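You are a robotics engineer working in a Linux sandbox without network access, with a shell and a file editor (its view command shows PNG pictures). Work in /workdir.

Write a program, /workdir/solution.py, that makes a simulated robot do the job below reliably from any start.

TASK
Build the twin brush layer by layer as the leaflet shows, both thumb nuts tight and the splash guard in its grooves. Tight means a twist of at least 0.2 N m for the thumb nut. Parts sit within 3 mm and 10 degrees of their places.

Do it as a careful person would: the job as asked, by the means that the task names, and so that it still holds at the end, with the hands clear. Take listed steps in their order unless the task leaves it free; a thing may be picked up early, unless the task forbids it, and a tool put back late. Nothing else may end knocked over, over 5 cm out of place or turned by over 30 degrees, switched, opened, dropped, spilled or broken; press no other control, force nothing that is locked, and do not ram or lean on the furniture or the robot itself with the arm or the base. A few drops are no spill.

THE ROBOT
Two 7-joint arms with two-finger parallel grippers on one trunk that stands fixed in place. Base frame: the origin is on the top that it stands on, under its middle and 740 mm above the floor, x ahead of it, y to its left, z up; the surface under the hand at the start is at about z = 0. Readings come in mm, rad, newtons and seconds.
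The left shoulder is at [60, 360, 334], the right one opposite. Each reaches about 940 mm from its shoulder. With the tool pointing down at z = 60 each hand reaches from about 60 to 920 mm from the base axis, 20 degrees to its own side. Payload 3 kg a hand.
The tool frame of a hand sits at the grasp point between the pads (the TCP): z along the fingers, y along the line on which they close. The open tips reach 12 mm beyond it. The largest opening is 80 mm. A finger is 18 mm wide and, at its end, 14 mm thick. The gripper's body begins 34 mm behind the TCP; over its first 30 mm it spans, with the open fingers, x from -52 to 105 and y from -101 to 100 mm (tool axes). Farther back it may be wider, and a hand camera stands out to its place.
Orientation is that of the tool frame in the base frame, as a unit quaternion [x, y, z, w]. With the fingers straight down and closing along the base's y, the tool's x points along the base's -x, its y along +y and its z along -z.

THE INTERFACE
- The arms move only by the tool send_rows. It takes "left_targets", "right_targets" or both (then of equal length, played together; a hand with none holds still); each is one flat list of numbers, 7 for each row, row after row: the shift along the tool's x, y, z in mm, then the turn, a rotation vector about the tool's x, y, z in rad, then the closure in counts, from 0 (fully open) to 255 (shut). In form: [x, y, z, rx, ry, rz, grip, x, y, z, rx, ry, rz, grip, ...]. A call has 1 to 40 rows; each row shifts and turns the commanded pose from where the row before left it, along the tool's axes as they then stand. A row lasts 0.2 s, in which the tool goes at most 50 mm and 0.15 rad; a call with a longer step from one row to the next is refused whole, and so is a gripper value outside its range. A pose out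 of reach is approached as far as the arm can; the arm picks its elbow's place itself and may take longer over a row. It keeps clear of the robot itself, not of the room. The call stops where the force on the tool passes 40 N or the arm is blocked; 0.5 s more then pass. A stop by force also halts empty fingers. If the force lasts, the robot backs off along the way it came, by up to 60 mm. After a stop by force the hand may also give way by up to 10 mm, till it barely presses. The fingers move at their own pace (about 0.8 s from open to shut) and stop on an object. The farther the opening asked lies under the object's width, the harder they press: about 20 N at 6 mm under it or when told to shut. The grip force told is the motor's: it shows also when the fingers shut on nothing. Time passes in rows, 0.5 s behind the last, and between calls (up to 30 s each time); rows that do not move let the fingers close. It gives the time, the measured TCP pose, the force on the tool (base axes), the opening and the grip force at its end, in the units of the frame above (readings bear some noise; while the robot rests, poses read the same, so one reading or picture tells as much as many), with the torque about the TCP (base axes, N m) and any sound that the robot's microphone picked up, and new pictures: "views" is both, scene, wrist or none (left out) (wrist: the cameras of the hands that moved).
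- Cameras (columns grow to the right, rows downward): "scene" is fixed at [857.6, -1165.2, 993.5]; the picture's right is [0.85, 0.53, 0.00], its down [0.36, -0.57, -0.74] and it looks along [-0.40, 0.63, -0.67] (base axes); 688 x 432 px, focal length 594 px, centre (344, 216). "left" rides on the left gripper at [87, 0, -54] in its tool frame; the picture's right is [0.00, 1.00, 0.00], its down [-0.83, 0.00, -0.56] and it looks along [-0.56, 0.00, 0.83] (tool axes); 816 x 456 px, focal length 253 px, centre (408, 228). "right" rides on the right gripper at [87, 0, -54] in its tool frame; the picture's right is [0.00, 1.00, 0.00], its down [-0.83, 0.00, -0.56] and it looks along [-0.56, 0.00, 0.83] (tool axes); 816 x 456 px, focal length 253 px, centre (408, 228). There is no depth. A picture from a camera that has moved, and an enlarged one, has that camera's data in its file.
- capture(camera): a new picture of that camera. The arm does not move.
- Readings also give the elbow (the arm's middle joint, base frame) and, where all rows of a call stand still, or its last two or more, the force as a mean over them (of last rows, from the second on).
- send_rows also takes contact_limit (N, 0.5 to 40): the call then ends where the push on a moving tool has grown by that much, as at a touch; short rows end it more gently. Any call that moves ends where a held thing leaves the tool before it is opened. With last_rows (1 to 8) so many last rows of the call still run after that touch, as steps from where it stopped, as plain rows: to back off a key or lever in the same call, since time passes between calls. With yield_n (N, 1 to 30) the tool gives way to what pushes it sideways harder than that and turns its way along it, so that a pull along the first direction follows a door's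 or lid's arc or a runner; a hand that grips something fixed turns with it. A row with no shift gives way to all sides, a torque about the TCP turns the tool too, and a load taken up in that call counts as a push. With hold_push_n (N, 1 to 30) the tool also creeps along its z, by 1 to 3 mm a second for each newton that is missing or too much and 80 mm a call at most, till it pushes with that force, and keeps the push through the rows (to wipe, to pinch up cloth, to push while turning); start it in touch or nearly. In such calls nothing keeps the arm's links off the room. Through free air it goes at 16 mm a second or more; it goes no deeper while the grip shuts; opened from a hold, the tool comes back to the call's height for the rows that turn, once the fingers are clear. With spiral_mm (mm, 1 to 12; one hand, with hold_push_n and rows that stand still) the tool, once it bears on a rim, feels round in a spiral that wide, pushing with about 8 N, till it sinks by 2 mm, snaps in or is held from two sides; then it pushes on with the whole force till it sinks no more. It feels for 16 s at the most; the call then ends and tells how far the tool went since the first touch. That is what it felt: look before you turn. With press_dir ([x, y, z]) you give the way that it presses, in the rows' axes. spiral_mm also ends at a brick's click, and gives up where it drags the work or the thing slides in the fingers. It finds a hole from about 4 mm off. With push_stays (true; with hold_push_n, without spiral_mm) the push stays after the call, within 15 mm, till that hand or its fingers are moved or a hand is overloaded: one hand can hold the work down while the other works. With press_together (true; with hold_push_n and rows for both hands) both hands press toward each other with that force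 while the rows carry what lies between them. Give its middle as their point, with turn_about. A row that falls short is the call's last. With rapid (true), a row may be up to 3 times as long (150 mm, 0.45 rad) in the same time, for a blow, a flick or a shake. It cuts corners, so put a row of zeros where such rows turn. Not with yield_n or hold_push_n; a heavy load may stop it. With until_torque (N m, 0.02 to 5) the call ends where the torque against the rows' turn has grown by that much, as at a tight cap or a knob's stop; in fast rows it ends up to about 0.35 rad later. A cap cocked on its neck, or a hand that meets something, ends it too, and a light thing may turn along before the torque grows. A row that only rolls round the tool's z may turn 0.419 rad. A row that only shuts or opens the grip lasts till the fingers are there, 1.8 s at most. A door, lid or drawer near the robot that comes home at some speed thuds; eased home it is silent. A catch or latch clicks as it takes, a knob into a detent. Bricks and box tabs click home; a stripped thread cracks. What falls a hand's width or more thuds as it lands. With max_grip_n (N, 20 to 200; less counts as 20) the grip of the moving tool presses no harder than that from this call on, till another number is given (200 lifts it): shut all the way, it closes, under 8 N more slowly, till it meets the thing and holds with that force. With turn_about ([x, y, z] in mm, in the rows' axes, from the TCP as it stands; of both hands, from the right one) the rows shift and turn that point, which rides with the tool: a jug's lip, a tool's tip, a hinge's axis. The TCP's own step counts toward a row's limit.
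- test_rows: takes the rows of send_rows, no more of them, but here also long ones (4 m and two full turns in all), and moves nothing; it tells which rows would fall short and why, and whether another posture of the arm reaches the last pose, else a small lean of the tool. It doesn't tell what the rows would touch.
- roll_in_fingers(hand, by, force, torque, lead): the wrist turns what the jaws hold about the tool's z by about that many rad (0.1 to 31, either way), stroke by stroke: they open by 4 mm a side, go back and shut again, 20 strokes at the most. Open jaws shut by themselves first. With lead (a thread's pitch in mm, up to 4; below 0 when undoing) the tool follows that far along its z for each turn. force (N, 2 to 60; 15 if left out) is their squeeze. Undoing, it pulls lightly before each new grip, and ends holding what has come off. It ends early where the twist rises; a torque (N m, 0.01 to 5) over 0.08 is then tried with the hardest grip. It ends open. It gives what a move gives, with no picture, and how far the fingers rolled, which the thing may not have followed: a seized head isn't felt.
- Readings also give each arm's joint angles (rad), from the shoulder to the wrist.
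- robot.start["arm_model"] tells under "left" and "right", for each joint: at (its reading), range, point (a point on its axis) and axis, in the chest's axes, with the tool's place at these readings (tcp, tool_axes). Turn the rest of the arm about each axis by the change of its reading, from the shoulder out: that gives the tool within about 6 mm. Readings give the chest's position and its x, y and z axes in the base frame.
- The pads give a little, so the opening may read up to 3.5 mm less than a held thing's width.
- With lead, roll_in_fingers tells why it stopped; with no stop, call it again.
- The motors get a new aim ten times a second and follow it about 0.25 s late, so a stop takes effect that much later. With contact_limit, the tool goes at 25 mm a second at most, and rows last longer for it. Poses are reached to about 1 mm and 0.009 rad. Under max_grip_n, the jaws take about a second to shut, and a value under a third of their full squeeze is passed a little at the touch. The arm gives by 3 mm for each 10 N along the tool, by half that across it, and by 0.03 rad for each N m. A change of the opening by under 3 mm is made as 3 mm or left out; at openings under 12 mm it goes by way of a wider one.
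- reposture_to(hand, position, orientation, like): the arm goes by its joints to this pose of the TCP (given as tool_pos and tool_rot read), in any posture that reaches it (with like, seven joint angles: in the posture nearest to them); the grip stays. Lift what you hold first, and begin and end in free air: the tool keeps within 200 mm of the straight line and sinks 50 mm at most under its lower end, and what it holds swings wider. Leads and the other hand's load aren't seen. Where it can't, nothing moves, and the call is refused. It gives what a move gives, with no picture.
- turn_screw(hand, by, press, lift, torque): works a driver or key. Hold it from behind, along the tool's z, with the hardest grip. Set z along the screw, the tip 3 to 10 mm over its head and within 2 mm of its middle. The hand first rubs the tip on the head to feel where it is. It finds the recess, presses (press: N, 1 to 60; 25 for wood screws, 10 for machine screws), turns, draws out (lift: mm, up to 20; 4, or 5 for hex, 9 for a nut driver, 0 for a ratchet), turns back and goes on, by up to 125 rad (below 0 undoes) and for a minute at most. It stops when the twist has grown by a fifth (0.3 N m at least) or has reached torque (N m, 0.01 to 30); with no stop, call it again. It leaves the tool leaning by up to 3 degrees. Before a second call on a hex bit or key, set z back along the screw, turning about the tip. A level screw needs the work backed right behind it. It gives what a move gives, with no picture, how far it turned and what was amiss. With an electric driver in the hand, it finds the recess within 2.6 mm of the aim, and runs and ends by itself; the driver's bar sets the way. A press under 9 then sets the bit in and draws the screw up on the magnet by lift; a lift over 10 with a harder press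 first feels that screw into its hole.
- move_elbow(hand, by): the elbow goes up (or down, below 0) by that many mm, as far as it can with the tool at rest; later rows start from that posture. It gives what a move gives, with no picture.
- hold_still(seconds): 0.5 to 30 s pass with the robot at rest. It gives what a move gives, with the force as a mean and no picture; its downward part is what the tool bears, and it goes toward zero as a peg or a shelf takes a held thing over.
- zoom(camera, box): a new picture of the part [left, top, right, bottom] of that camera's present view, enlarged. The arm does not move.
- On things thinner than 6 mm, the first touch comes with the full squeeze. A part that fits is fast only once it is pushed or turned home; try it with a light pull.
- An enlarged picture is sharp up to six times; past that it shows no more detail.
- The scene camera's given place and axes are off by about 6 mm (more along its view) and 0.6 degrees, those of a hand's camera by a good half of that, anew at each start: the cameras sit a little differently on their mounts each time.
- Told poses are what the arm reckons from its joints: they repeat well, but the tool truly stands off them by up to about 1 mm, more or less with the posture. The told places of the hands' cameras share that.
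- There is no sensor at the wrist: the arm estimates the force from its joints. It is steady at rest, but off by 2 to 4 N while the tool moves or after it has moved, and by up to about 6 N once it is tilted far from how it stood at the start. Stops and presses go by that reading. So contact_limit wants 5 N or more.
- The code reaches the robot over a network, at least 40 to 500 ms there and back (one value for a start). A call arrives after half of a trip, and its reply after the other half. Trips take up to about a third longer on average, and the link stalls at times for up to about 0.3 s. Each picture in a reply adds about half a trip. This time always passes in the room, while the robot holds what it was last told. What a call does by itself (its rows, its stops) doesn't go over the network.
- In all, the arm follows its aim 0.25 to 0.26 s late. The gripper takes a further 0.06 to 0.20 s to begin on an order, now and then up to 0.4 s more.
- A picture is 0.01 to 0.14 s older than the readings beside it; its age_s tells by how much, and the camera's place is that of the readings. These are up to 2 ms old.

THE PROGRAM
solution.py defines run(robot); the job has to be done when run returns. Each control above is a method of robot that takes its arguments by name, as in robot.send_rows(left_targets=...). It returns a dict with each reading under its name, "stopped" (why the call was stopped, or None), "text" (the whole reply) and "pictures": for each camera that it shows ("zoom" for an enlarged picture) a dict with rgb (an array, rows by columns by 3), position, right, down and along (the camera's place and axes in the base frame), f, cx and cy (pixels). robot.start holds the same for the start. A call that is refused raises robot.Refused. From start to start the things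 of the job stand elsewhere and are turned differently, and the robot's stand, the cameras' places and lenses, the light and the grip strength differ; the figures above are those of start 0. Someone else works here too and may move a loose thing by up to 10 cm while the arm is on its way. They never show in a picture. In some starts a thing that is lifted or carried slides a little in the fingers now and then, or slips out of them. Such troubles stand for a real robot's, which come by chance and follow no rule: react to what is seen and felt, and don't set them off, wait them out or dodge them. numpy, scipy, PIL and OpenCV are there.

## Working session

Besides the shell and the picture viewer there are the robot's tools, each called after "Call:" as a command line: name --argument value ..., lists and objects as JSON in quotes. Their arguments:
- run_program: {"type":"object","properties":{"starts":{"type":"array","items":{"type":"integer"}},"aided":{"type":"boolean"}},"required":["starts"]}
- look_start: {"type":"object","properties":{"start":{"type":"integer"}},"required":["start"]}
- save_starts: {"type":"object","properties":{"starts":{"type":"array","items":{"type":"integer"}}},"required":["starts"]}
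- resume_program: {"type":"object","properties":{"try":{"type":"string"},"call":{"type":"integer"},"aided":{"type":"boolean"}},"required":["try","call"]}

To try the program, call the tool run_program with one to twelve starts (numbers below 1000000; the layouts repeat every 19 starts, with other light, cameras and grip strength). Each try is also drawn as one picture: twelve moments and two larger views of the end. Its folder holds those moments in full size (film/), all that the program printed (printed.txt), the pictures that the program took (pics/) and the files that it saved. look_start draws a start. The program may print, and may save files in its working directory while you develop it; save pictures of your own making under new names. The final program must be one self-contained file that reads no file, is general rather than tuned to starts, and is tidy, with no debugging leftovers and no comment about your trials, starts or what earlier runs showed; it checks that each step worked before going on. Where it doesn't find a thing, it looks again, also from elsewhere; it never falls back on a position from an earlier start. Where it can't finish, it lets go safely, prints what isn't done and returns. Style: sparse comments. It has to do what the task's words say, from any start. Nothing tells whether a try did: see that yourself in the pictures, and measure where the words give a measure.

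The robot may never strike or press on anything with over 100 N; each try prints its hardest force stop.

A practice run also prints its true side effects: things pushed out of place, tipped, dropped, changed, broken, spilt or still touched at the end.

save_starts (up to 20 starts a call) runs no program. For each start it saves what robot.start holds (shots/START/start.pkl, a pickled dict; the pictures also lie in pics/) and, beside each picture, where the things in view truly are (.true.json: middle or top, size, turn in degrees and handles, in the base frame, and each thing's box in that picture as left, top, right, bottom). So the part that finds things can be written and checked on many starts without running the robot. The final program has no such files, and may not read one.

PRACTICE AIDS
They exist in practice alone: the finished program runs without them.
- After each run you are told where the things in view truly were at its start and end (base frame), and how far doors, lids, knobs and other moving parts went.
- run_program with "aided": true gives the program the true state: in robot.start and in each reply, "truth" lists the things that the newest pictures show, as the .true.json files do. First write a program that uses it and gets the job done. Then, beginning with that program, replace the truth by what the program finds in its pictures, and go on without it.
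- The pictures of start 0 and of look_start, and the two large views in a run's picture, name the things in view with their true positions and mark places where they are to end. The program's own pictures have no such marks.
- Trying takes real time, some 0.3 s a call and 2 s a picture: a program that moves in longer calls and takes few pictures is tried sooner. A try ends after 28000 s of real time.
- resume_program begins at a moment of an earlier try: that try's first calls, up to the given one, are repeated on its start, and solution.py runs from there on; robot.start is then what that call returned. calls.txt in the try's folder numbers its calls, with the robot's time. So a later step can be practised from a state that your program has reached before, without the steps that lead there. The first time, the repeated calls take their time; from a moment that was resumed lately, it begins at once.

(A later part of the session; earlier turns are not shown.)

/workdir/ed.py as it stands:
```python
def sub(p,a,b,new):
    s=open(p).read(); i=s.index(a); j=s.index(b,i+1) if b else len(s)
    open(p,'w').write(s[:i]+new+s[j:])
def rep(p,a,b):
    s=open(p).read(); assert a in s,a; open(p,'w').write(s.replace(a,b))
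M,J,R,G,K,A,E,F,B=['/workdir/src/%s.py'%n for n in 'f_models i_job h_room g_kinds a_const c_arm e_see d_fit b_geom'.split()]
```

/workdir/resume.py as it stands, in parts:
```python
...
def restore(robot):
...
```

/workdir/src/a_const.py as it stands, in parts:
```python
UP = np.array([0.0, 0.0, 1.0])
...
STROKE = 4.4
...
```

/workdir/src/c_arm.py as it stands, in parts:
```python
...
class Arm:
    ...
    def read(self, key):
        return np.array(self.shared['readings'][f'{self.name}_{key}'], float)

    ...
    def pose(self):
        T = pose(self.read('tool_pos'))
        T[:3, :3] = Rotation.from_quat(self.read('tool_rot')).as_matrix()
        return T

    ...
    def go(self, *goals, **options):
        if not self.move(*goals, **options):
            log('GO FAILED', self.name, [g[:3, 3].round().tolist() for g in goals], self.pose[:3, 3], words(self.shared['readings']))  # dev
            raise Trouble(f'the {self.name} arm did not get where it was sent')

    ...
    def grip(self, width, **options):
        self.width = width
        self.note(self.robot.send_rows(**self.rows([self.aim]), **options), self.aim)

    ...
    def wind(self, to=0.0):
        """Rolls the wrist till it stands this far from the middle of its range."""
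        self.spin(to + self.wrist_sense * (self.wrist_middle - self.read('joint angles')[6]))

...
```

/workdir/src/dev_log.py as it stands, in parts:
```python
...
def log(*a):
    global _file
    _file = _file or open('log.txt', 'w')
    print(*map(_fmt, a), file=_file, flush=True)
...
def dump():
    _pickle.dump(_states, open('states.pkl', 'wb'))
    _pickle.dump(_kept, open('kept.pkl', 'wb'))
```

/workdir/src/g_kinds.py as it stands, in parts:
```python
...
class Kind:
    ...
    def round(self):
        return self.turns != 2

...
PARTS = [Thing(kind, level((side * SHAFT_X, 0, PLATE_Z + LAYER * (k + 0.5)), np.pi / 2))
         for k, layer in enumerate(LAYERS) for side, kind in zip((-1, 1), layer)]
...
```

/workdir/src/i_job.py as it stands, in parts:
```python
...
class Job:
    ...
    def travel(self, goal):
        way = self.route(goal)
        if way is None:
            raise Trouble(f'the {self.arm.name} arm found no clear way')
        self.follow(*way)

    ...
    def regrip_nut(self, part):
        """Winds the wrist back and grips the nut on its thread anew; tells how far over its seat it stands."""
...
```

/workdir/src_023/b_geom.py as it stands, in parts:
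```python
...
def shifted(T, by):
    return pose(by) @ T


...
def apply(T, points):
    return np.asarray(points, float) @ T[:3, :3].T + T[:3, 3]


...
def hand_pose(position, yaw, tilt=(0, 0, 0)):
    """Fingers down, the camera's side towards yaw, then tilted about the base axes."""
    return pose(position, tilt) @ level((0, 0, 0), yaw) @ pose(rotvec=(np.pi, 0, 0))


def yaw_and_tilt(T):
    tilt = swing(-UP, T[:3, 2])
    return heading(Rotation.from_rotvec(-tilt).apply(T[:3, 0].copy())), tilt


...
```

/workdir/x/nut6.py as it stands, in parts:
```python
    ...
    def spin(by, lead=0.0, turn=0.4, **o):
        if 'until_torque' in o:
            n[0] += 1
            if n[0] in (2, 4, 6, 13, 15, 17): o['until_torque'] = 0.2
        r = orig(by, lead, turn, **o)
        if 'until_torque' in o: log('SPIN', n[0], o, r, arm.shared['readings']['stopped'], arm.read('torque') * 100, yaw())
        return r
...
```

View /workdir/v/a.png

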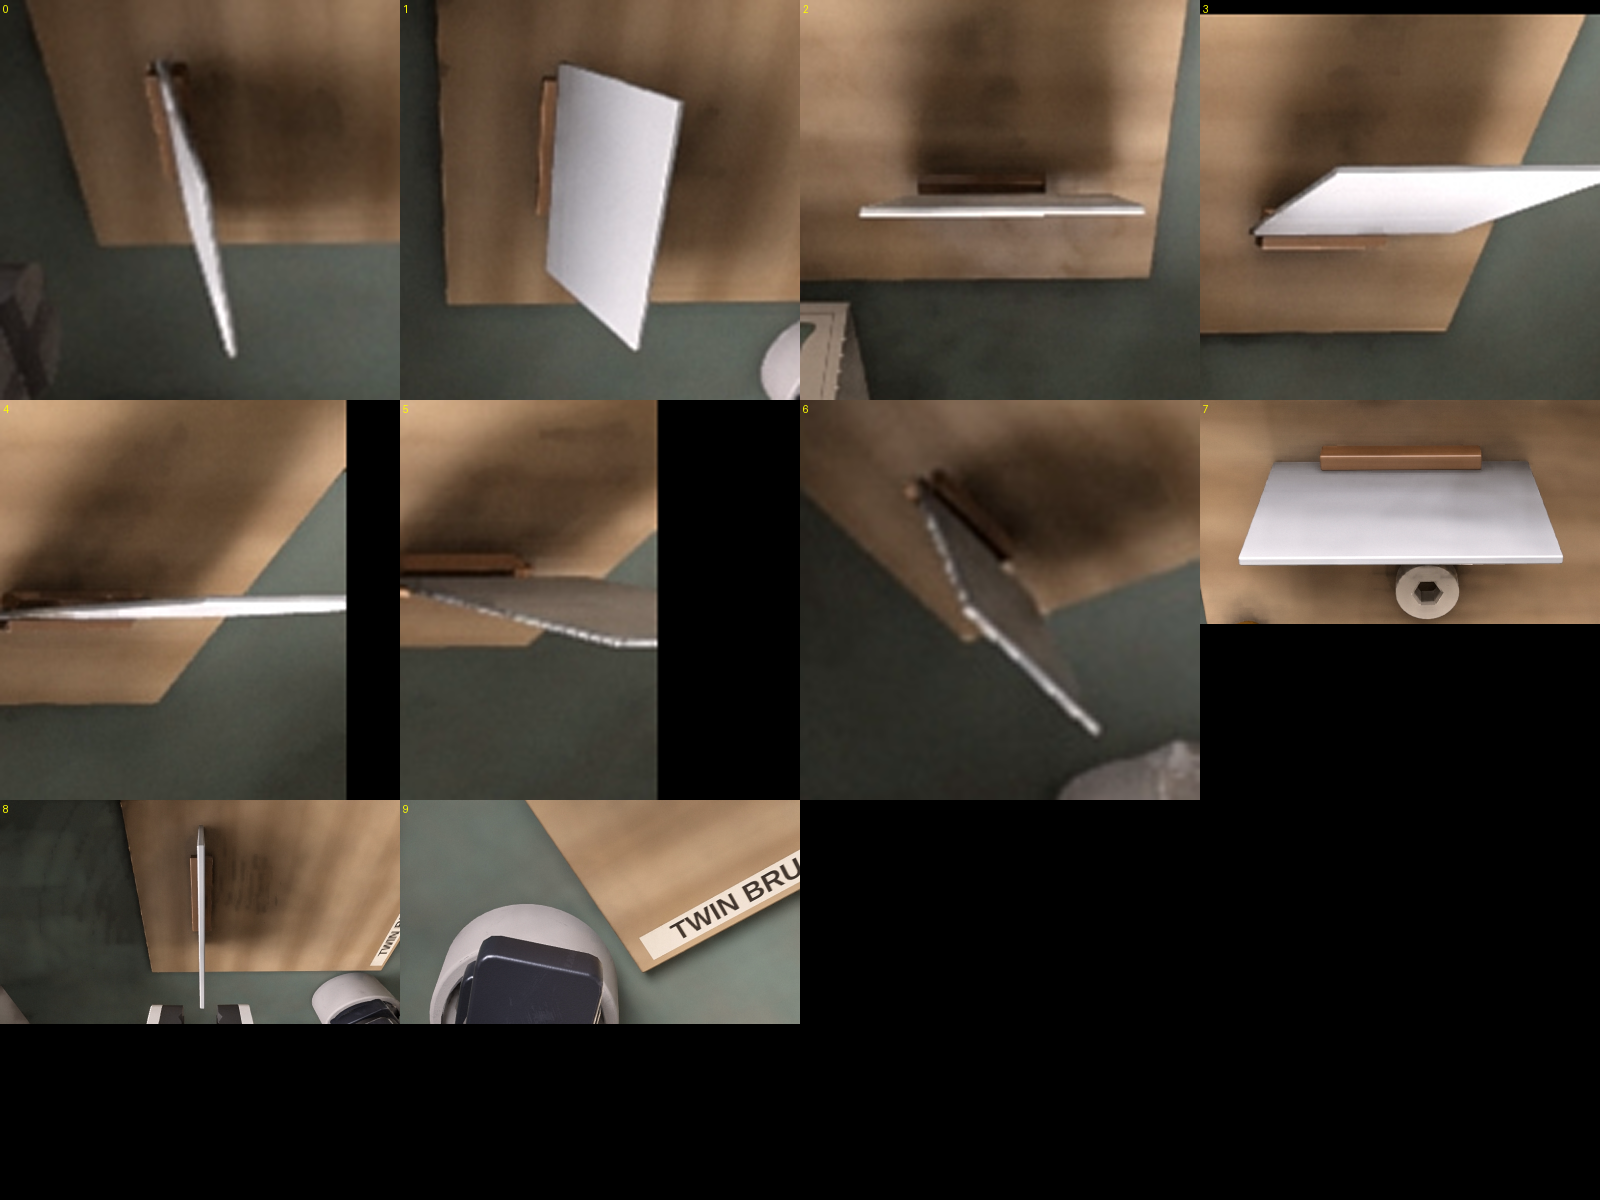

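```bash
cd /workdir && cat > s.py <<'EOF'
import glob,re
for f in sorted(glob.glob('runs/0[23][35]_start*/log.txt')):
    L=open(f).read().splitlines()
    for i,l in enumerate(L):
        if 'TROUBLE' in l and 'left the fingers' in l:
            print('==',f)
            j=max(k for k in range(i) if L[k].startswith('grasp'))
            for k in list(range(j-1,i+1)): print('   ',re.sub(r'\[[-0-9. ]{25,}\] ','',L[k])[:170])
            nxt=[x for x in L[i+1:i+14] if x.startswith(('examine','survey'))][:2]
            for x in nxt: print('    >',x[:150])
EOF
python3 s.py | grep -v gripped
```

```text
== runs/023_start0/log.txt
    examine blue ring 0.89 [525.1 -495.6 15.9] 0.00
    grasp [525.1 -495.6 22.9] roll -39.99 tilt 0.00 rel 0.00 fold 409.92 room 5.00
    NOT ARRIVED [[525.0, -495.0, 214.0], [409.0, -233.0, 171.0]] [485.1 -406.8 199.6] time: 531.2
    left_tool_pos: [280.0, 259.5, 419.7]
    left_tool_rot: [0.212, 0.977, 0.001, -0.002]
    left_ft_force: [0.2, -0.6, -0.3]
    left_torque: [0.23, 0.08, 0.0]
    left_opening: 80.1
    left_finger_force: 0.1
    left_joint angles: [0.571, -1.056, -0.091, 2.667, -0.082, 1.531, 0.103]
    left_elbow: [-133.1, 493.1, 
    TROUBLE the blue ring left the fingers 531.20
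    > survey [('blu', 512, -467, 16), ('bri', 598, -434, 20), ('thu', 180, 23, 18), ('thu', 714, -450, 18), ('spa', 251, -171, 16), ('spl', 283, 33, 59)]
    > examine blue ring 0.89 [513.3 -467.1 14.3] 0.00
== runs/023_start25/log.txt
    examine spacer 0.74 [632.2 -582.7 16.6] 0.00
    grasp [632.2 -582.7 23.6] roll -102.49 tilt 0.00 rel 0.00 fold 536.16 room 5.00
    TROUBLE the spacer left the fingers 142.70
    > survey [('blu', 205, -134, 16), ('blu', 145, 37, 16), ('blu', 525, -459, 16), ('yel', 511, -564, 13), ('yel', 427, -390, 16), ('yel', 545, -341, 16), 
    > examine spacer 0.82 [653.1 -354.8 15.3] 0.00
== runs/023_start25/log.txt
    examine blue ring 0.82 [205.0 -134.6 16.2] 0.00
    grasp [205.0 -134.6 25.2] roll -12.23 tilt 16.00 rel 16.00 fold 248.42 room 5.00
    NOT ARRIVED [[205.0, -134.0, 37.0], [205.0, -118.0, 93.0]] [205.8 -119.1 89.8] time: 501.5
    left_tool_pos: [280.4, 260.2, 419.8]
    left_tool_rot: [0.21, 0.978, -0.001, -0.001]
    left_ft_force: [-0.1, 1.4, -0.4]
    left_torque: [-0.21, 0.09, -0.17]
    left_opening: 79.9
    left_finger_force: 0.1
    left_joint angles: [0.616, -1.059, -0.126, 2.665, -0.106, 1.534, 0.138]
    left_elbow: [-125.9, 505.
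    TROUBLE the blue ring left the fingers 501.50
    > survey [('blu', 205, -125, 16), ('bri', 731, -434, 20), ('thu', 693, -536, 18), ('thu', 248, 0, 18), ('spa', 303, -41, 16), ('spl', 283, 35, 59)]
    > examine blue ring 0.83 [205.2 -125.4 16.3] 0.00
== runs/023_start28/log.txt
    examine blue ring 0.74 [148.9 -172.5 16.8] 0.00
    grasp [148.9 -172.5 26.5] roll -53.38 tilt 25.00 rel 25.00 fold 230.08 room 5.00
    TROUBLE the blue ring left the fingers 424.50
    > survey [('blu', 214, -167, 16), ('blu', 246, -296, 13), ('yel', 307, -488, 7), ('bri', 588, -542, 20), ('thu', 749, -465, 18), ('thu', 135, 53, 15), (
    > examine blue ring 0.80 [214.8 -165.7 16.1] 0.00
== runs/023_start30/log.txt
    examine spacer 0.81 [698.3 -328.0 16.7] 0.00
    grasp [698.3 -328.0 23.7] roll 30.88 tilt 0.00 rel 0.00 fold 560.46 room 5.00
    TROUBLE the spacer left the fingers 242.00
    > survey [('blu', 249, -304, 13), ('blu', 143, -192, 13), ('yel', 532, -336, 16), ('yel', 520, -562, 15), ('bri', 548, -449, 20), ('thu', 222, 2, 18), (
    > examine spacer 0.78 [331.7 -103.0 15.8] 0.00
== runs/023_start32/log.txt
    examine spacer 0.80 [470.1 -117.8 16.7] 0.00
    grasp [470.1 -117.8 23.7] roll -64.32 tilt 0.00 rel 0.00 fold 401.73 room 5.00
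    TROUBLE the spacer left the fingers 147.70
    > survey [('blu', 265, -418, 7), ('blu', 221, -38, 16), ('blu', 89, -200, 7), ('yel', 249, -207, 16), ('yel', 543, -338, 16), ('yel', 461, -505, 14), ('
    > examine spacer 0.76 [412.8 -88.2 16.5] 0.00
== runs/023_start35/log.txt
    examine blue ring 0.89 [339.3 -134.5 16.7] 0.00
    grasp [339.3 -134.5 23.7] roll -95.14 tilt 0.00 rel 0.00 fold 289.88 room 5.00
    TROUBLE the blue ring left the fingers 80.90
    > survey [('blu', 207, -62, 16), ('blu', 288, -100, 16), ('blu', 104, -165, 11), ('blu', 216, -263, 14), ('yel', 411, -387, 16), ('yel', 439, -497, 11),
    > examine blue ring 0.83 [288.1 -100.9 17.4] 0.00
== runs/023_start35/log.txt
    examine splash guard 0.83 [283.5 35.1 59.0] 0.00
    grasp [283.5 35.1 105.0] roll 29.27 tilt 0.00 rel -0.00 fold 366.34 room 5.00
    NOT ARRIVED [[283.0, 35.0, 117.0], [283.0, 35.0, 175.0]] [282.6 35.0 175.5] time: 808.9
    left_tool_pos: [279.6, 259.5, 419.4]
    left_tool_rot: [0.211, 0.977, 0.0, -0.001]
    left_ft_force: [0.5, -0.9, 2.0]
    left_torque: [0.13, 0.02, 0.05]
    left_opening: 80.1
    left_finger_force: 0.1
    left_joint angles: [0.552, -1.056, -0.08, 2.67, -0.07, 1.529, 0.089]
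    left_elbow: [-135.9, 489.0, 561.0
    TROUBLE the splash guard left the fingers 808.90
    > survey [('spl', 278, 32, 59)]
    > examine splash guard 0.66 [278.9 30.0 59.0] 0.00
== runs/023_start4/log.txt
    examine spacer 0.83 [624.4 -513.7 16.0] 0.00
    grasp [624.4 -513.7 23.0] roll -97.26 tilt 0.00 rel -0.00 fold 507.63 room 5.00
    TROUBLE the spacer left the fingers 117.70
    > survey [('blu', 200, -194, 16), ('blu', 270, -339, 10), ('blu', 327, 96, 16), ('yel', 441, -569, 7), ('yel', 545, -472, 16), ('yel', 544, -338, 16), (
    > examine spacer 0.81 [666.3 -346.2 16.3] 0.00
== runs/033_start15/log.txt
    examine thumb nut 0.88 [730.3 -517.5 18.4] 0.00
    grasp [730.3 -517.5 26.4] roll 69.46 tilt 0.00 rel 0.00 fold 609.23 room 5.00
    NOT ARRIVED [[730.0, -517.0, 96.0]] [730.6 -518.2 96.3] stopped in row 3 (right hand): the held thing left the tool; the commanded pose is now the measured one
    TROUBLE Trouble('the thumb nut left the fingers') 659.70
    > survey [('thu', 219, 6, 18), ('thu', 729, -520, 18), ('spl', 283, 35, 59)]
    > examine thumb nut 0.89 [727.9 -519.5 18.6] 0.00
== runs/033_start25/log.txt
    examine blue ring 0.90 [143.5 36.1 16.1] 0.00
    grasp [143.5 36.1 23.1] roll -66.83 tilt 0.00 rel -0.00 fold 333.42 room 4.48
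    NOT ARRIVED [[144.0, 36.0, 93.0]] [143.6 36.1 93.4] stopped in row 3 (right hand): the held thing left the tool; the commanded pose is now the measured one
    TROUBLE Trouble('the blue ring left the fingers') 352.00
    > survey [('blu', 205, -135, 16), ('blu', 144, 36, 16), ('yel', 511, -565, 13), ('bri', 730, -435, 20), ('thu', 694, -536, 18), ('thu', 247, -1, 18), ('
    > examine blue ring 0.73 [144.8 35.6 17.5] 0.00
== runs/033_start36/log.txt
    examine thumb nut 0.79 [94.8 2.4 18.6] 0.00
    grasp [94.8 2.4 29.3] roll 50.47 tilt 24.00 rel -24.00 fold 311.67 room 3.84
    NOT ARRIVED [[118.0, 2.0, 94.0]] [118.3 2.9 93.8] stopped in row 3 (right hand): the held thing left the tool; the commanded pose is now the measured one
    TROUBLE Trouble('the thumb nut left the fingers') 922.50
    > survey [('thu', 101, 1, 18), ('spl', 283, 36, 59)]
    > examine thumb nut 0.79 [104.0 1.8 18.3] 0.00
== runs/035_start38/log.txt
    examine blue ring 0.70 [315.5 -67.1 17.6] 0.00
    grasp [315.5 -67.1 24.6] roll 29.84 tilt 0.00 rel -0.00 fold 317.60 room 3.12
    in hand blue ring 0.71 [-0.5 0.2 7.5] change [-0.7 0.2 0.4] [-0.4 0.3 -0.6]
       stage 160.90 [-0.0 0.9 161.4] [-0.2 -0.0 0.5] [-0.9 0.1 -0.4] True
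       stage 156.90 [-0.0 -0.4 156.7] [-0.2 -0.0 -0.1] [0.0 -0.1 -0.4] True
       stage 140.80 [0.2 -0.3 141.3] [-0.2 -0.0 -0.1] [0.1 1.1 0.5] True
       stage 133.80 [-0.0 0.6 132.9] [0.4 0.1 0.0] [1.3 0.6 1.6] True
       stage 129.80 [-0.0 -0.7 130.3] [-0.0 -0.0 -0.2] [0.7 0.7 0.4] True
       stage 108.00 [0.4 0.1 113.6] [-0.1 0.0 0.0] [-0.4 0.8 0.4] False
    TROUBLE Trouble('the blue ring left the fingers') 161.70
    > examine spacer 0.80 [539.5 -202.9 16.9] 0.00
== runs/035_start42/log.txt
    examine blue ring 0.78 [203.0 -192.2 15.4] 0.00
    grasp [203.0 -192.2 25.5] roll -38.33 tilt 25.00 rel 25.00 fold 242.58 room 5.00
    NOT ARRIVED [[406.0, -213.0, 214.0], [410.0, -231.0, 175.0]] [281.0 -185.5 132.1] stopped in row 3 (right hand): the held thing left the tool; the commanded pose is now t
    TROUBLE Trouble('the blue ring left the fingers') 376.00
    > survey [('blu', 229, -175, 16), ('blu', 271, -339, 10), ('yel', 545, -338, 16), ('bri', 463, -411, 20), ('thu', 696, -430, 18), ('thu', 148, 21, 18), 
    > examine blue ring 0.81 [229.6 -175.5 14.5] 0.00
== runs/035_start42/log.txt
    examine splash guard 0.78 [283.4 35.6 59.0] 0.00
    grasp [283.4 35.6 105.0] roll 28.87 tilt 0.00 rel -0.00 fold 366.96 room 5.00
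    NOT ARRIVED [[283.0, 36.0, 175.0]] [283.1 35.1 174.8] stopped in row 3 (right hand): the held thing left the tool; the commanded pose is now the measured one
    TROUBLE Trouble('the splash guard left the fingers') 988.60
    > survey []
    > survey []
== runs/035_start50/log.txt
    examine bridge bar 0.82 [566.9 -518.3 12.8] 0.49
    grasp [567.0 -518.3 23.1] roll 91.91 tilt 0.49 rel -0.00 fold 456.70 room 5.00
    NOT ARRIVED [[567.0, -518.0, 93.0]] [567.7 -517.8 91.8] stopped in row 3 (right hand): the held thing left the tool; the commanded pose is now the measured one
    TROUBLE Trouble('the bridge bar left the fingers') 629.40
    > survey [('bri', 562, -519, 20), ('thu', 677, -525, 18), ('thu', 161, -20, 18), ('spl', 283, 35, 59)]
    > examine bridge bar 0.80 [562.2 -520.1 12.8] 0.60
== runs/035_start50/log.txt
    examine bridge bar 0.80 [562.2 -520.1 12.8] 0.60
    grasp [562.3 -520.1 23.2] roll 88.69 tilt 0.60 rel -0.00 fold 453.19 room 5.00
    ANOMALY call 532 send_rows t 670.80 [555.8, -505.1, 207.7] [0.241, 0.099, -0.525, 2.309, 0.07, 0.756, -2.379] heard: thud / stopped in row 5 (right hand): the held thing 
    NOT ARRIVED [[563.0, -520.0, 209.0], [427.0, -251.0, 174.0]] [555.8 -505.1 207.7] heard: thud / stopped in row 5 (right hand): the held thing left the tool; the commanded
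    TROUBLE Trouble('the bridge bar left the fingers') 670.80
    > survey [('bri', 563, -520, 20), ('thu', 677, -528, 18), ('thu', 163, -18, 18), ('spl', 283, 35, 59)]
    > examine bridge bar 0.81 [563.4 -521.0 12.8] 0.53
```

```bash
cd /workdir && sed -n 292,335p runs/035_start46/log.txt | cut -c1-200; grep -h -E "^(stroke|tight)" runs/035_start*/log.txt | sed -E 's/\[[^]]*\]//g; s/row [0-9]+//' | cut -c1-70 | sort | uniq -c; python3 - <<'EOF'
import json,glob
f=sorted(glob.glob('/workdir/shots/4/pics/*scene*.true.json'))[0]
print([t for t in json.load(open(f)) if 'guard' in t['name']] if isinstance(json.load(open(f)),list) else json.load(open(f)).keys())
EOF
```

```text
regrip [0.1 0.1 0.2] [-1.6 0.4 1.7 2.7 -0.7 0.7 -2.8] 25.20 [23.1] [0.8 4.6 1.7]
stroke [-2.2 0.1 2.4 2.7 -0.2 0.5 1.2] [-1.1 3.8 0.7] None
on base thumb nut 0.78 [0.0 0.1 5.9]
regrip [0.3 -0.2 0.5] [-1.6 0.4 1.7 2.7 -0.7 0.7 -2.6] 25.50 [23.1] [-0.3 -0.5 1.9]
stroke [-2.2 0.1 2.4 2.7 -0.2 0.5 1.4] [1.8 0.1 1.8] None
on base thumb nut 0.75 [-0.0 0.2 5.0]
regrip [0.0 -0.0 0.4] [-1.6 0.4 1.7 2.7 -0.7 0.7 -2.6] 25.20 [22.9] [1.1 1.0 1.2]
stroke [-2.2 0.1 2.4 2.7 -0.2 0.5 1.4] [2.0 -0.7 1.5] None
on base thumb nut 0.78 [0.3 -0.5 4.5]
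regrip [-0.6 -0.1 0.3] [-1.6 0.5 1.7 2.7 -0.8 0.7 -2.5] 25.20 [23.4] [1.4 3.4 -0.1]
stroke [-2.2 0.1 2.4 2.7 -0.2 0.5 1.4] [-0.8 0.4 4.6] None
on base thumb nut 0.79 [0.1 0.1 3.4]
regrip [-0.5 -0.4 0.1] [-1.6 0.5 1.7 2.7 -0.8 0.7 -2.5] 25.50 [23.0] [2.8 -0.3 0.5]
stroke [-2.2 0.1 2.4 2.7 -0.2 0.5 1.4] [1.2 -4.0 0.3] None
on base thumb nut 0.74 [0.4 0.3 3.1]
regrip [-0.6 -0.4 0.2] [-1.6 0.5 1.7 2.7 -0.8 0.7 -2.5] 25.20 [23.0] [-1.8 -0.6 0.6]
stroke [-2.2 0.1 2.4 2.7 -0.2 0.5 1.4] [-0.2 0.4 1.5] None
on base thumb nut 0.81 [0.3 0.0 1.5]
regrip [-0.1 -0.2 1.0] [-1.6 0.5 1.7 2.7 -0.8 0.7 -2.6] 25.50 [23.0] [0.2 -0.9 0.2]
stroke [-2.2 0.1 2.4 2.7 -0.2 0.5 1.4] [-1.8 -2.2 3.6] None
on base thumb nut 0.79 [0.2 -0.3 1.3]
regrip [-0.5 0.1 0.4] [-1.6 0.5 1.7 2.7 -0.8 0.7 -2.6] 25.20 [23.1] [-0.1 -0.6 -0.4]
stroke [-2.2 0.1 2.4 2.7 -0.2 0.5 1.4] [-0.2 1.2 1.2] None
on base thumb nut 0.74 [0.3 0.1 -0.0]
regrip [0.6 0.1 -0.4] [-1.6 0.4 1.7 2.7 -0.8 0.7 -2.6] 25.50 [23.0] [1.1 -0.9 2.5]
stroke [-2.2 0.1 2.4 2.7 -0.2 0.5 1.4] [0.1 -1.2 1.1] None
on base thumb nut 0.75 [0.2 0.3 0.3]
regrip [0.5 -0.1 -0.1] [-1.6 0.4 1.7 2.7 -0.7 0.6 -2.6] 25.50 [22.9] [0.5 3.7 2.1]
on base thumb nut 0.73 [0.4 -0.1 0.1]
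regrip [-0.1 -0.1 0.1] [-1.6 0.4 1.7 2.7 -0.7 0.6 -2.6] 25.50 [23.3] [0.7 -0.6 4.1]
on base thumb nut 0.78 [0.3 -0.2 0.0]
regrip [0.2 -0.1 0.2] [-1.6 0.4 1.7 2.7 -0.7 0.6 -2.6] 25.50 [23.1] [1.6 -2.4 0.5]
on base thumb nut 0.78 [0.5 -0.2 0.1]
regrip [0.3 0.1 0.2] [-1.6 0.4 1.7 2.7 -0.7 0.6 -2.6] 25.50 [22.9] [2.1 -1.4 0.9]
ANOMALY call 715 send_rows t 996.70 [446.2, -269.1, 149.0] [-1.974, 0.147, 2.159, 2.73, -0.248, 0.511, -0.466] stops so far: 1, the hardest at 40 N / stopped in row 8 (right hand): the force on the to
tight [-2.0 0.1 2.2 2.7 -0.2 0.5 -0.5] stopped in row 8 (right hand): the force on the tool passed its limit at 40 N (the readings are from after the stop); the commanded pose is now the measured one
CALL 720 reposture_to {'hand': 'right', 'position': [427.36163794153697, -250.76355322132653, 400.0], 'like': [-0.284, -0.852, -0.126, 2.796, -0.101, 1.196, -0.7854000000000001], 'orientation': [-0.51
REPOSTURE [0.0 -0.6 0.2 2.4 0.1 1.3 -0.9]
on base thumb nut 0.79 [-0.3 -1.0 0.3]
base 3 0.69 [0.5 -0.4] -46.11
STATE 17 STEP splash guard [ 0.  50.3 75. ] call 724 t 1008.90
examine splash guard 0.74 [283.4 35.9 59.0] 0.00
grasp [283.4 35.9 105.0] roll 28.83 tilt 0.00 rel -0.00 fold 367.24 room 5.00
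gripped 3.70 [23.3]
    236 stroke   None
      1 stroke   stopped in  (right hand): the torque grew by the amount asked
      1 tight  stopped in  (right hand): the force on the tool passed its limi
     23 tight  stopped in  (right hand): the torque grew by the amount asked; 
dict_keys(['time_s', 'things'])
```

```bash
cd /workdir && for r in 017 018 019 020 021 022; do echo == $r; grep -v -E "^(STATE|CALL|base|examine|grasp|in hand|   stage|gripped|survey)" runs/${r}_start5/log.txt | cut -c1-420 | tail -16; done; grep -h "^regrip" runs/03[35]_start*/log.txt | sed -E 's/.* \[([0-9.]+)\] \[.*/\1/' | awk '{print int($1)}' | sort -n | uniq -c | tr '\n' ';'
```

```text
== 017
at [408.1 -232.5 156.0] yaw 135.44 tilt [-0.0 -0.1 0.0] q [-0.2 -0.2 0.6 2.8 0.2 0.5 1.0] open 39.20 [-0.4 -1.3 -1.0] [21.0 -24.0 -1.0] t 579.30
on base thumb nut 0.79 [-1.0 -0.1 6.6]
at [407.9 -233.4 154.9] yaw 83.68 tilt [-0.2 -0.1 0.0] q [-0.3 -0.2 0.7 2.8 0.3 0.5 1.8] open 39.20 [-0.8 0.2 0.5] [-13.0 17.0 -21.0] t 596.10
on base thumb nut 0.82 [-1.0 -0.1 6.0]
at [408.2 -233.5 154.0] yaw 91.62 tilt [-0.2 -0.0 0.0] q [-0.4 -0.2 0.8 2.8 0.3 0.5 1.7] open 39.20 [0.1 -1.2 0.4] [6.0 13.0 -2.0] t 621.00
on base thumb nut 0.78 [-0.9 -0.2 5.5]
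at [408.3 -232.9 152.4] yaw 108.14 tilt [-0.4 0.4 0.0] q [-0.2 -0.2 0.7 2.8 0.2 0.5 1.4] open 39.20 [-0.8 -0.3 0.3] [11.0 4.0 1.0] t 649.90
on base thumb nut 0.73 [-0.8 -0.3 4.1]
at [408.2 -232.8 150.9] yaw 124.31 tilt [-0.1 0.7 0.0] q [-0.3 -0.2 0.7 2.8 0.3 0.5 1.1] open 39.20 [-0.1 -0.7 0.5] [-13.0 6.0 -9.0] t 679.50
on base thumb nut 0.81 [-0.8 -0.5 3.1]
at [408.1 -232.7 148.9] yaw 140.38 tilt [0.1 0.7 -0.0] q [-0.3 -0.2 0.7 2.8 0.3 0.5 0.8] open 39.20 [-0.5 -0.5 0.3] [0.0 -8.0 -10.0] t 709.30
on base thumb nut 0.77 [-0.6 -0.5 1.7]
at [407.9 -232.5 147.1] yaw 156.93 tilt [0.3 1.0 -0.0] q [-0.2 -0.2 0.6 2.8 0.2 0.5 0.6] open 39.20 [0.0 -0.9 1.3] [12.0 6.0 -19.0] t 738.90
on base thumb nut 0.82 [-0.9 -0.1 0.6]
at [408.1 -233.0 146.4] yaw 108.55 tilt [0.5 0.7 -0.0] q [-0.5 -0.2 1.0 2.8 0.4 0.5 1.3] open 39.10 [0.9 0.1 0.5] [11.0 20.0 -5.0] t 757.30
on base thumb nut 0.78 [-1.1 -0.1 0.1]
== 018
undo [408.2 -232.4 148.8] yaw -160.77 open 25.00 ff [45.0] [-0.3 -1.0 -0.3] [29.0 10.0 -22.0] 
undo [408.2 -232.4 148.8] yaw -159.61 open 25.00 ff [44.6] [-0.9 -0.3 -0.7] [30.0 -2.0 -30.0] [([240.0, 4.0, 18.0], None)]
undo [408.2 -232.4 148.8] yaw -158.32 open 25.00 ff [45.3] [-1.9 -0.6 -0.2] [24.0 -2.0 -18.0] 
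undo [408.2 -232.5 148.8] yaw -157.04 open 25.00 ff [44.8] [-0.5 -0.3 -0.5] [-16.0 0.0 -26.0] 
undo [408.2 -232.4 148.8] yaw -156.23 open 25.00 ff [45.6] [0.9 -0.5 -0.4] [5.0 18.0 -24.0] [([240.0, 4.0, 18.0], None)]
undo [408.2 -232.5 148.8] yaw -154.82 open 25.00 ff [45.0] [-0.2 0.3 0.8] [-1.0 6.0 -25.0] 
undo [408.2 -232.5 148.8] yaw -153.51 open 25.00 ff [45.3] [0.4 0.0 1.0] [11.0 12.0 -16.0] 
undo [408.2 -232.5 148.8] yaw -152.59 open 25.00 ff [45.1] [1.1 0.1 -0.3] [7.0 14.0 -13.0] [([240.0, 4.0, 18.0], None)]
undo [408.2 -232.5 148.8] yaw -151.18 open 25.00 ff [44.7] [0.1 -0.9 0.3] [10.0 5.0 -26.0] 
undo [408.2 -232.5 148.9] yaw -150.34 open 25.00 ff [45.3] [0.8 0.1 1.5] [-3.0 10.0 -31.0] 
undo [408.2 -232.5 148.9] yaw -148.79 open 25.00 ff [44.5] [-0.4 0.3 0.7] [1.0 -9.0 -29.0] [([240.0, 4.0, 18.0], None)]
undo [408.2 -232.5 148.9] yaw -147.84 open 25.00 ff [45.1] [0.0 -0.1 0.6] [8.0 -4.0 -26.0] 
undo [408.2 -232.5 148.9] yaw -146.65 open 25.00 ff [45.1] [0.2 0.3 0.0] [2.0 7.0 -28.0] 
undo [408.2 -232.5 148.9] yaw -145.67 open 25.00 ff [45.1] [1.3 0.1 0.0] [5.0 15.0 -19.0] [([240.0, 4.0, 18.0], None)]
undo [408.2 -232.5 148.9] yaw -144.25 open 25.00 ff [45.2] [1.1 -0.2 -0.4] [3.0 7.0 -11.0] 
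undo [408.2 -232.5 148.9] yaw -143.17 open 25.00 ff [45.1] [0.6 -0.8 -0.3] [8.0 2.0 -16.0] 
== 019
limit 200 force [44.7] [-19.0 11.0 -13.0 19.0 -11.7 14.0 -12.3 28.0 -18.3 4.7 -8.3 27.7] twist 0.31
limit 20 force [18.5] [-2.3 -8.0 -8.0 11.3 -10.7 -2.0 -4.3 16.7 -3.3 -0.7 -5.7 12.0] twist 0.11
undo [-21.0 -40.0 -50.0 -43.0 -37.0 -44.0 -27.0 -34.0 -19.0 -18.0 -23.0 -21.0 -11.0 -3.0 -11.0 -18.0 -13.0 -16.0 -20.0 -15.0 -14.0 -9.0 -14.0 -14.0 -10.0 -7.0 5.0 3.0 -13.0 -7.0 -8.0 -6.0 -19.0 -7.0 -5.0 -9.0 -18.0 -14.0 -21.0 -13.0]
redo [-9.0 -11.0 -19.0 -21.0 -25.0 -16.0 -11.0 -18.0 -15.0 -12.0 -15.0 -20.0 -21.0 -13.0 -10.0 -3.0 -19.0 -14.0 -8.0 -11.0 -23.0 -17.0 -18.0 -16.0 -9.0 -12.0 -11.0 -18.0 -13.0 -13.0 0.0 8.0 13.0 10.0 27.0 26.0 33.0 37.0 28.0 32.0 11.0 10.0 18.0 37.0 10.0 -18.0 1.0 19.0]
free [-16.0 -15.0 -15.0 -16.0 -15.0 -16.0 -15.0 -15.0]
== 020
stroke True [-1.5 0.6 1.6 2.7 -0.9 0.7 1.4] [-1.5 -0.9 0.2] [9.0 12.0 -4.0] None 829.50
on base thumb nut 0.83 [0.6 -1.8 1.0]
regrip [-0.1 0.1 -0.1] [-1.5 1.2 1.6 2.6 -1.3 1.3 -2.7] 24.70 [44.8] [0.9 0.3 0.9]
stroke False [-1.5 0.9 1.6 2.6 -1.2 1.0 -0.1] [0.2 -0.1 -0.9] [21.0 5.0 -43.0] stopped in row 9 (right hand): the torque grew by the amount asked; the commanded pose is now the measured one 839.30
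on base thumb nut 0.79 [0.0 -2.2 0.6]
regrip [-0.0 -0.1 0.3] [-1.5 1.2 1.6 2.6 -1.4 1.3 -2.9] 25.00 [45.0] [-0.2 -1.5 0.3]
stroke False [-1.5 1.2 1.6 2.6 -1.3 1.3 -2.9] [-0.8 -1.0 0.0] [7.0 10.0 -22.0] stopped in row 2 (right hand): the torque grew by the amount asked; the commanded pose is now the measured one 846.00
on base thumb nut 0.78 [-0.1 -2.2 0.4]
regrip [0.6 0.6 0.5] [-1.5 1.2 1.6 2.6 -1.3 1.3 -3.0] 24.80 [44.9] [1.2 0.1 0.2]
stroke False [-1.5 1.2 1.6 2.6 -1.3 1.3 -3.0] [0.2 -0.4 0.4] [-23.0 -12.0 -3.0] stopped in row 2 (right hand): the torque grew by the amount asked; the commanded pose is now the measured one 851.20
on base thumb nut 0.77 [0.2 -2.1 0.4]
regrip [0.2 0.1 -0.5] [-1.5 1.2 1.6 2.6 -1.3 1.3 -3.0] 25.00 [44.9] [-2.1 -0.4 -0.2]
stroke False [-1.5 1.2 1.6 2.6 -1.3 1.3 -3.0] [0.2 0.8 0.5] [-6.0 3.0 1.0] stopped in row 2 (right hand): the torque grew by the amount asked; the commanded pose is now the measured one 857.10
on base thumb nut 0.21 [-1.4 -0.1 0.4]
on base thumb nut 0.45 [0.6 1.4 7.2]
on base thumb nut 0.07 [1.9 -1.7 2.6]
== 021
yaw -177.00
curve from -97.00 [-27.0 -19.0 -19.0 -28.0 -9.0 0.0 -7.0 -2.0 -15.0 -16.0 -23.0 -18.0 -7.0 -10.0 -17.0 -1.0 -12.0 -20.0] free -17.00 end 160.00
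curve from -120.00 [-8.0 -3.0 -7.0 -10.0 3.0 7.0 0.0 3.0 7.0 10.0 17.0 31.0 35.0 26.0 21.0 13.0 -5.0 24.0] free -5.00 end 167.00
curve from -128.00 [-4.0 -1.0 -9.0 -13.0 3.0 0.0 4.0 4.0 26.0 41.0 42.0 18.0 36.0 32.0 43.0 19.0 -3.0 13.0] free -12.00 end 167.00
variant 20 0 0 0.10 [16.5] from -127.00 to -176.00
variant 20 0 0 0.40 [17.4] from -96.00 to 179.00
variant 20 0 4 0.10 [17.1] from -101.00 to -175.00
variant 20 0 -3 0.10 [18.0] from -95.00 to -176.00
variant 20 1.50 0 0.10 [17.1] from -96.00 to -176.00
variant 20 0 7 0.10 [17.3] from -96.00 to -173.00
variant 26 0 0 0.10 [26.0] from -93.00 to 177.00
variant 32 0 0 0.10 [28.5] from -102.00 to 176.00
variant 200 0 0 0.40 [45.1] from -103.00 to 162.00
== 022
on base thumb nut 0.79 [0.8 -0.1 1.2]
regrip [0.8 -0.3 0.6] [-0.0 -0.1 0.3 2.7 0.1 0.5 -2.9] 24.80 [45.1] [-0.4 1.7 0.7]
stroke [-0.4 -0.1 0.7 2.7 0.1 0.5 1.4] [-3.1 -2.2 -0.2] None
on base thumb nut 0.77 [0.8 -0.1 0.5]
regrip [-0.7 -0.1 0.6] [-0.0 -0.1 0.2 2.7 0.0 0.5 -2.9] 25.00 [45.5] [-0.8 -1.3 -1.2]
stroke [-0.4 -0.1 0.6 2.7 0.1 0.5 1.4] [1.0 1.5 -0.8] None
on base thumb nut 0.77 [0.4 -0.3 0.6]
regrip [0.2 0.2 0.6] [0.0 -0.1 0.2 2.7 0.0 0.5 -2.9] 25.00 [44.8] [0.9 2.9 0.7]
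stroke [-0.3 -0.1 0.6 2.7 0.1 0.5 1.4] [-0.6 1.5 0.7] None
on base thumb nut 0.77 [0.8 -0.3 0.3]
regrip [0.6 -0.1 -0.5] [0.0 -0.1 0.2 2.7 0.0 0.5 -2.9] 25.20 [45.3] [0.9 -0.3 1.0]
tight [0.0 -0.1 0.2 2.7 0.0 0.5 -2.8] stopped in row 2 (right hand): the torque grew by the amount asked; the commanded pose is now the measured one
on base thumb nut 0.77 [0.1 -1.0 1.0]
levelled [-0.0 -0.6 0.0] [-0.7 0.3 -0.3]
on base splash guard 0.67 [-1.5 0.7 -0.7]
seated True
     24 19;     40 20;     30 21;     17 22;     28 23;     37 24;     44 25;     50 26;     22 27;     11 28;     23 29;      9 30;      1 31;      9 32;     13 33;      7 34;     26 35;     17 36;     29 37;     15 38;     26 39;     12 40;     26 43;     41 44;
```

```bash
cd /workdir && for d in runs/03[35]_start*; do echo -n "$(basename $d):$(grep -m1 '^regrip' $d/log.txt | sed -E 's/.* \[([0-9.]+)\] \[.*/\1/')  "; done; echo; python3 resume.py 035_start43 list x | tail -3; python3 - <<'EOF'
import json,glob
f=sorted(glob.glob('/workdir/shots/4/pics/*scene*.true.json'))[0]
print([t for t in json.load(open(f))['things'] if 'guard' in t['name'] or 'nut' in t['name']])
EOF
```

```text
033_start1:30.1  033_start11:40.2  033_start14:25.9  033_start15:37.7  033_start18:44.4  033_start20:39.4  033_start21:35.9  033_start23:26.3  033_start25:23.6  033_start26:21.0  033_start36:25.4  033_start6:35.2  035_start38:20.0  035_start40:28.7  035_start41:44.0  035_start42:37.1  035_start43:43.1  035_start44:26.5  035_start45:22.0  035_start46:23.3  035_start47:24.3  035_start48:19.8  035_start50:33.5  035_start51:27.2  
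15 470 STEP thumb nut [-26.   0. 141.]
16 570 STEP thumb nut [ 26.   0. 141.]
17 687 STEP splash guard [ 0.  50.3 75. ]
[{'name': 'splash guard', 'centre': [283.0, 35.0, 59.0], 'size': [131.0, 4.0, 100.0], 'yaw': -45.0, 'tilt': 0, 'foot_top_z': [9.0, 109.0], 'box': [372, 134, 384, 167]}]
```

```bash
cd /workdir && cat > x/nut7.py <<'EOF'
def run(robot):
    J = restore(robot); robot = J.robot; arm = J.arm; part = PARTS[15]
    def yaw():
        home = arm.aim
        for k in range(4):
            t = [t for t in robot.capture(camera='right')['truth'] if 'nut' in t['name'] and t['centre'][2] > 100]
            if t: break
            arm.go(shifted(arm.aim, 8 * UP))
        if k: arm.go(home)
        return t[0]['yaw'] if t else np.nan
    try:
        arm.width = 38
        J.travel(hand_pose(apply(J.bench.base, part.place) + 40 * UP, yaw_and_tilt(J.hub)[0]))
        J.regrip_nut(part); place = arm.pose[:3, 3]
        arm.grip(38); y_job = yaw(); log('job yaw', y_job)
        rel = lambda y: (y_job - y + 180) % 360 - 180
        def home(w):
            arm.grip(38, max_grip_n=200); arm.wind(w)
            T = hand_pose(place, yaw_and_tilt(arm.aim)[0])
            for _ in range(2): arm.aim = arm.pose; arm.go(T)
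        def loosen(by=1.0):
            home(0.0); arm.grip(0); arm.spin(-by, turn=0.1); arm.grip(38)
        for p in range(3):
            loosen(); out = []
            for k in range(14):
                arm.grip(0); arm.spin(0.25 if k == 0 else 0.07); t1 = arm.read('torque')[2]
                arm.grip(38); t0 = arm.read('torque')[2]
                out.append((int(rel(yaw())), int(round(100 * (t1 - t0)))))
            log('pass', out)
        for limit, kw in ((20, {}), (20, {}), (20, {}), (20, dict(rapid=True)), (24, {}), (30, {}), (200, {})):
            loosen(1.3); out = [rel(yaw())]
            for k in range(3):
                home(-2.2); arm.grip(0, max_grip_n=limit); f = arm.read('finger_force')
                arm.spin(STROKE, turn=1.2 if kw else 0.4, **kw); s = arm.shared['readings']['stopped']
                arm.grip(38); out += [rel(yaw()), s and s[:40]]
            log('strokes', limit, kw, f, out)
    finally:
        dump()
EOF
python3 resume.py 035_start43 16 x/nut7.py
```

```text
resume at call 570 STEP thumb nut [ 26.   0. 141.]
```

Call:
resume_program --try "035_start43" --call 570 --aided true

```text
start 43: the program crashed; ended at 839 s after 37 calls; force stops 0; side effects: none; picture: runs/036_start43/film.png
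truly, at the start (base frame, mm): blue brush ring middle [450.0, -405.0, 16.0], turned -42.0 degrees; spacer middle [596.0, -405.0, 16.0], turned -45.0 degrees; yellow brush ring middle [438.0, -546.0, 7.0], turned -110.0 degrees; spacer middle [462.0, -134.0, 16.0], turned -19.0 degrees; blue brush ring middle [390.0, -74.0, 16.0], turned 148.0 degrees; spacer middle [513.0, -164.0, 16.0], turned -42.0 degrees; yellow brush ring middle [520.0, -356.0, 16.0], turned 18.0 degrees; spacer middle [322.0, 53.0, 16.0], turned 9.0 degrees; blue brush ring middle [248.0, -257.0, 16.0], turned 66.0 degrees; spacer middle [609.0, -289.0, 16.0], turned 123.0 degrees; yellow brush ring middle [477.0, -640.0, 7.0], turned 150.0 degrees; spacer middle [126.0, -40.0, 16.0], turned -113.0 degrees; blue brush ring middle [260.0, -109.0, 16.0], turned -22.0 degrees; spacer middle [694.0, -568.0, 16.0], turned -41.0 degrees; bridge bar middle [357.0, -322.0, 21.0], turned -45.0 degrees; splash guard middle [283.0, 35.0, 59.0], turned -45.0 degrees
truly, at the end (base frame, mm): blue brush ring middle [409.0, -232.0, 60.0], turned 15.0 degrees; spacer middle [446.0, -269.0, 32.0], turned 14.0 degrees; yellow brush ring middle [446.0, -270.0, 46.0], turned -46.0 degrees; spacer middle [446.0, -269.0, 88.0], turned -45.0 degrees; blue brush ring middle [409.0, -233.0, 32.0], turned 134.0 degrees; spacer middle [409.0, -233.0, 102.0], turned 15.0 degrees; yellow brush ring middle [447.0, -269.0, 74.0], turned 15.0 degrees; spacer middle [446.0, -269.0, 116.0], turned -105.0 degrees; blue brush ring middle [409.0, -233.0, 116.0], turned 136.0 degrees; spacer middle [409.0, -233.0, 46.0], turned 135.0 degrees; yellow brush ring middle [446.0, -269.0, 102.0], turned -165.0 degrees; blue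 brush ring middle [409.0, -233.0, 88.0], turned -45.0 degrees; spacer middle [446.0, -269.0, 60.0], turned 15.0 degrees; bridge bar middle [428.0, -251.0, 127.0], turned -44.0 degrees; splash guard middle [283.0, 35.0, 59.0], turned -45.0 degrees; thumb nut middle [240.0, 4.0, 18.0], turned -50.0 degrees
Traceback (most recent call last):
  File "solution.py", line 1629, in run
    out.append((int(rel(yaw())), int(round(100 * (t1 - t0)))))
                ~~~^^^^^^^^^^^^
ValueError: cannot convert float NaN to integer
```

```bash
cd /workdir && grep -E "job yaw|pass|strokes|ANOM" runs/036_start43/log.txt | cut -c1-300; tail -5 runs/036_start43/printed.txt
```

```text
job yaw nan
  File "solution.py", line 1629, in run
    out.append((int(rel(yaw())), int(round(100 * (t1 - t0)))))
                ~~~^^^^^^^^^^^^
ValueError: cannot convert float NaN to integer
```

```bash
cd /workdir && python3 - <<'EOF'
from ed import *
sub('x/nut7.py',"    def yaw():","    try:",'''    good = [0]
    def yaw():
        home = arm.aim
        offs = [(0, 0, 0), (0, 0, -12), (-25, 0, -25), (25, 0, -25), (0, 25, -30), (0, -25, -30), (0, 0, -60), (-40, 0, -70)]
        order = [good[0]] + [k for k in range(len(offs)) if k != good[0]]
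        for k in order:
            if k: arm.go(*([shifted(home, 25 * UP)] if arm.aim is home else []), home @ pose(offs[k]))
            r = robot.capture(camera='right')
            t = [t for t in r['truth'] if 'nut' in t['name'] and t['centre'][2] > 100]
            if t: good[0] = k; break
        if arm.aim is not home: arm.go(shifted(home, 25 * UP), home)
        log('yaw from', k, t)
        return t[0]['yaw'] if t else 0
''')
EOF
python3 resume.py 035_start43 16 x/nut7.py
```

```text
resume at call 570 STEP thumb nut [ 26.   0. 141.]
```

Call:
resume_program --try "035_start43" --call 570 --aided true

```text
start 43: the program crashed; ended at 1165 s after 309 calls; force stops 1, the hardest at 40 N; side effects: tr nut1 is still touched; picture: runs/037_start43/film.png
truly, at the start (base frame, mm): blue brush ring middle [450.0, -405.0, 16.0], turned -42.0 degrees; spacer middle [596.0, -405.0, 16.0], turned -45.0 degrees; yellow brush ring middle [438.0, -546.0, 7.0], turned -110.0 degrees; spacer middle [462.0, -134.0, 16.0], turned -19.0 degrees; blue brush ring middle [390.0, -74.0, 16.0], turned 148.0 degrees; spacer middle [513.0, -164.0, 16.0], turned -42.0 degrees; yellow brush ring middle [520.0, -356.0, 16.0], turned 18.0 degrees; spacer middle [322.0, 53.0, 16.0], turned 9.0 degrees; blue brush ring middle [248.0, -257.0, 16.0], turned 66.0 degrees; spacer middle [609.0, -289.0, 16.0], turned 123.0 degrees; yellow brush ring middle [477.0, -640.0, 7.0], turned 150.0 degrees; spacer middle [126.0, -40.0, 16.0], turned -113.0 degrees; blue brush ring middle [260.0, -109.0, 16.0], turned -22.0 degrees; spacer middle [694.0, -568.0, 16.0], turned -41.0 degrees; bridge bar middle [357.0, -322.0, 21.0], turned -45.0 degrees; splash guard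 middle [283.0, 35.0, 59.0], turned -45.0 degrees
truly, at the end (base frame, mm): blue brush ring middle [410.0, -232.0, 60.0], turned 15.0 degrees; yellow brush ring middle [446.0, -270.0, 46.0], turned -47.0 degrees; blue brush ring middle [409.0, -232.0, 32.0], turned 134.0 degrees; spacer middle [409.0, -232.0, 102.0], turned 15.0 degrees; yellow brush ring middle [446.0, -270.0, 74.0], turned 14.0 degrees; spacer middle [446.0, -269.0, 116.0], turned -106.0 degrees; blue brush ring middle [410.0, -232.0, 116.0], turned 135.0 degrees; spacer middle [409.0, -232.0, 46.0], turned 134.0 degrees; yellow brush ring middle [445.0, -269.0, 102.0], turned -166.0 degrees; spacer middle [409.0, -232.0, 74.0], turned -165.0 degrees; blue brush ring middle [409.0, -232.0, 88.0], turned -45.0 degrees; bridge bar middle [428.0, -250.0, 127.0], turned -45.0 degrees; splash guard middle [283.0, 36.0, 59.0], turned -45.0 degrees; thumb nut middle [240.0, 5.0, 18.0], turned -50.0 degrees; thumb nut middle [409.0, -232.0, 141.0], turned -107.0 degrees; twin brush base middle [433.0, -245.0, 77.0], turned -46.0 degrees
ANOMALY 221 stops so far: 1, the hardest at 40 N / stopped in row 8 (right hand): the force on the tool passed its limit at 40 N (the readings are from after the stop); the commanded pose is now the measured one
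Traceback (most recent call last):
  File "solution.py", line 1640, in run
    arm.spin(STROKE, turn=1.2 if kw else 0.4, **kw); s = arm.shared['readings']['stopped']
    ~~~~~~~~^^^^^^^^^^^^^^^^^^^^^^^^^^^^^^^^^^^^^^^
  File "solution.py", line 326, in spin
    return self.note(self.robot.send_rows(**self.rows(poses), **options), poses[-1])
                     ~~~~~~~~~~~~~~~~~~~~^^^^^^^^^^^^^^^^^^^^^^^^^^^^^^^
  File "solution.py", line 24, in g
    r = f(**k); s.calls += 1; s.last = r
Refused: row 1 steps farther than a row can; nothing moved
```

```bash
cd /workdir && grep -E "job yaw|pass|strokes|ANOM" runs/037_start43/log.txt | cut -c1-300; grep "yaw from" runs/037_start43/log.txt | cut -c1-12 | sort | uniq -c
```

```text
job yaw -179.00
pass [(-42, -1), (-37, 4), (-34, 7), (-30, 6), (-26, 13), (-22, 12), (-18, 27), (-15, 24), (-12, 38), (-9, 38), (-7, 39), (-4, 48), (-1, 36), (-1, 32)]
pass [(-41, 2), (-37, 0), (-33, 0), (-29, 5), (-25, 19), (-22, 15), (-18, 17), (-15, 21), (-12, 27), (-8, 43), (-5, 40), (-3, 33), (-2, 41), (-2, 28)]
pass [(-42, -4), (-38, 7), (-34, 6), (-30, 8), (-26, 13), (-22, 18), (-19, 17), (-15, 27), (-12, 28), (-8, 34), (-6, 53), (-3, 34), (-3, 37), (-3, 30)]
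ANOMALY call 221 send_rows t 1036.80 [409.3, -232.2, 150.1] [0.216, -0.155, 0.145, 2.813, 0.052, 0.485, -0.696] stops so far: 1, the hardest at 40 N / stopped in row 8 (right hand): the force on the tool passed its limit at 40 N (the readings are from after the stop); the commanded pose is now the m
strokes 20 {} [16.9] [-74.0, -7.0, None, -5.0, 'stopped in row 8 (right hand): the force', -1.0, None]
strokes 20 {} [16.4] [-70.0, -7.0, None, 1.0, None, 1.0, None]
strokes 20 {} [16.7] [-68.0, -7.0, None, -2.0, None, -2.0, None]
     56 yaw from 0 [
```

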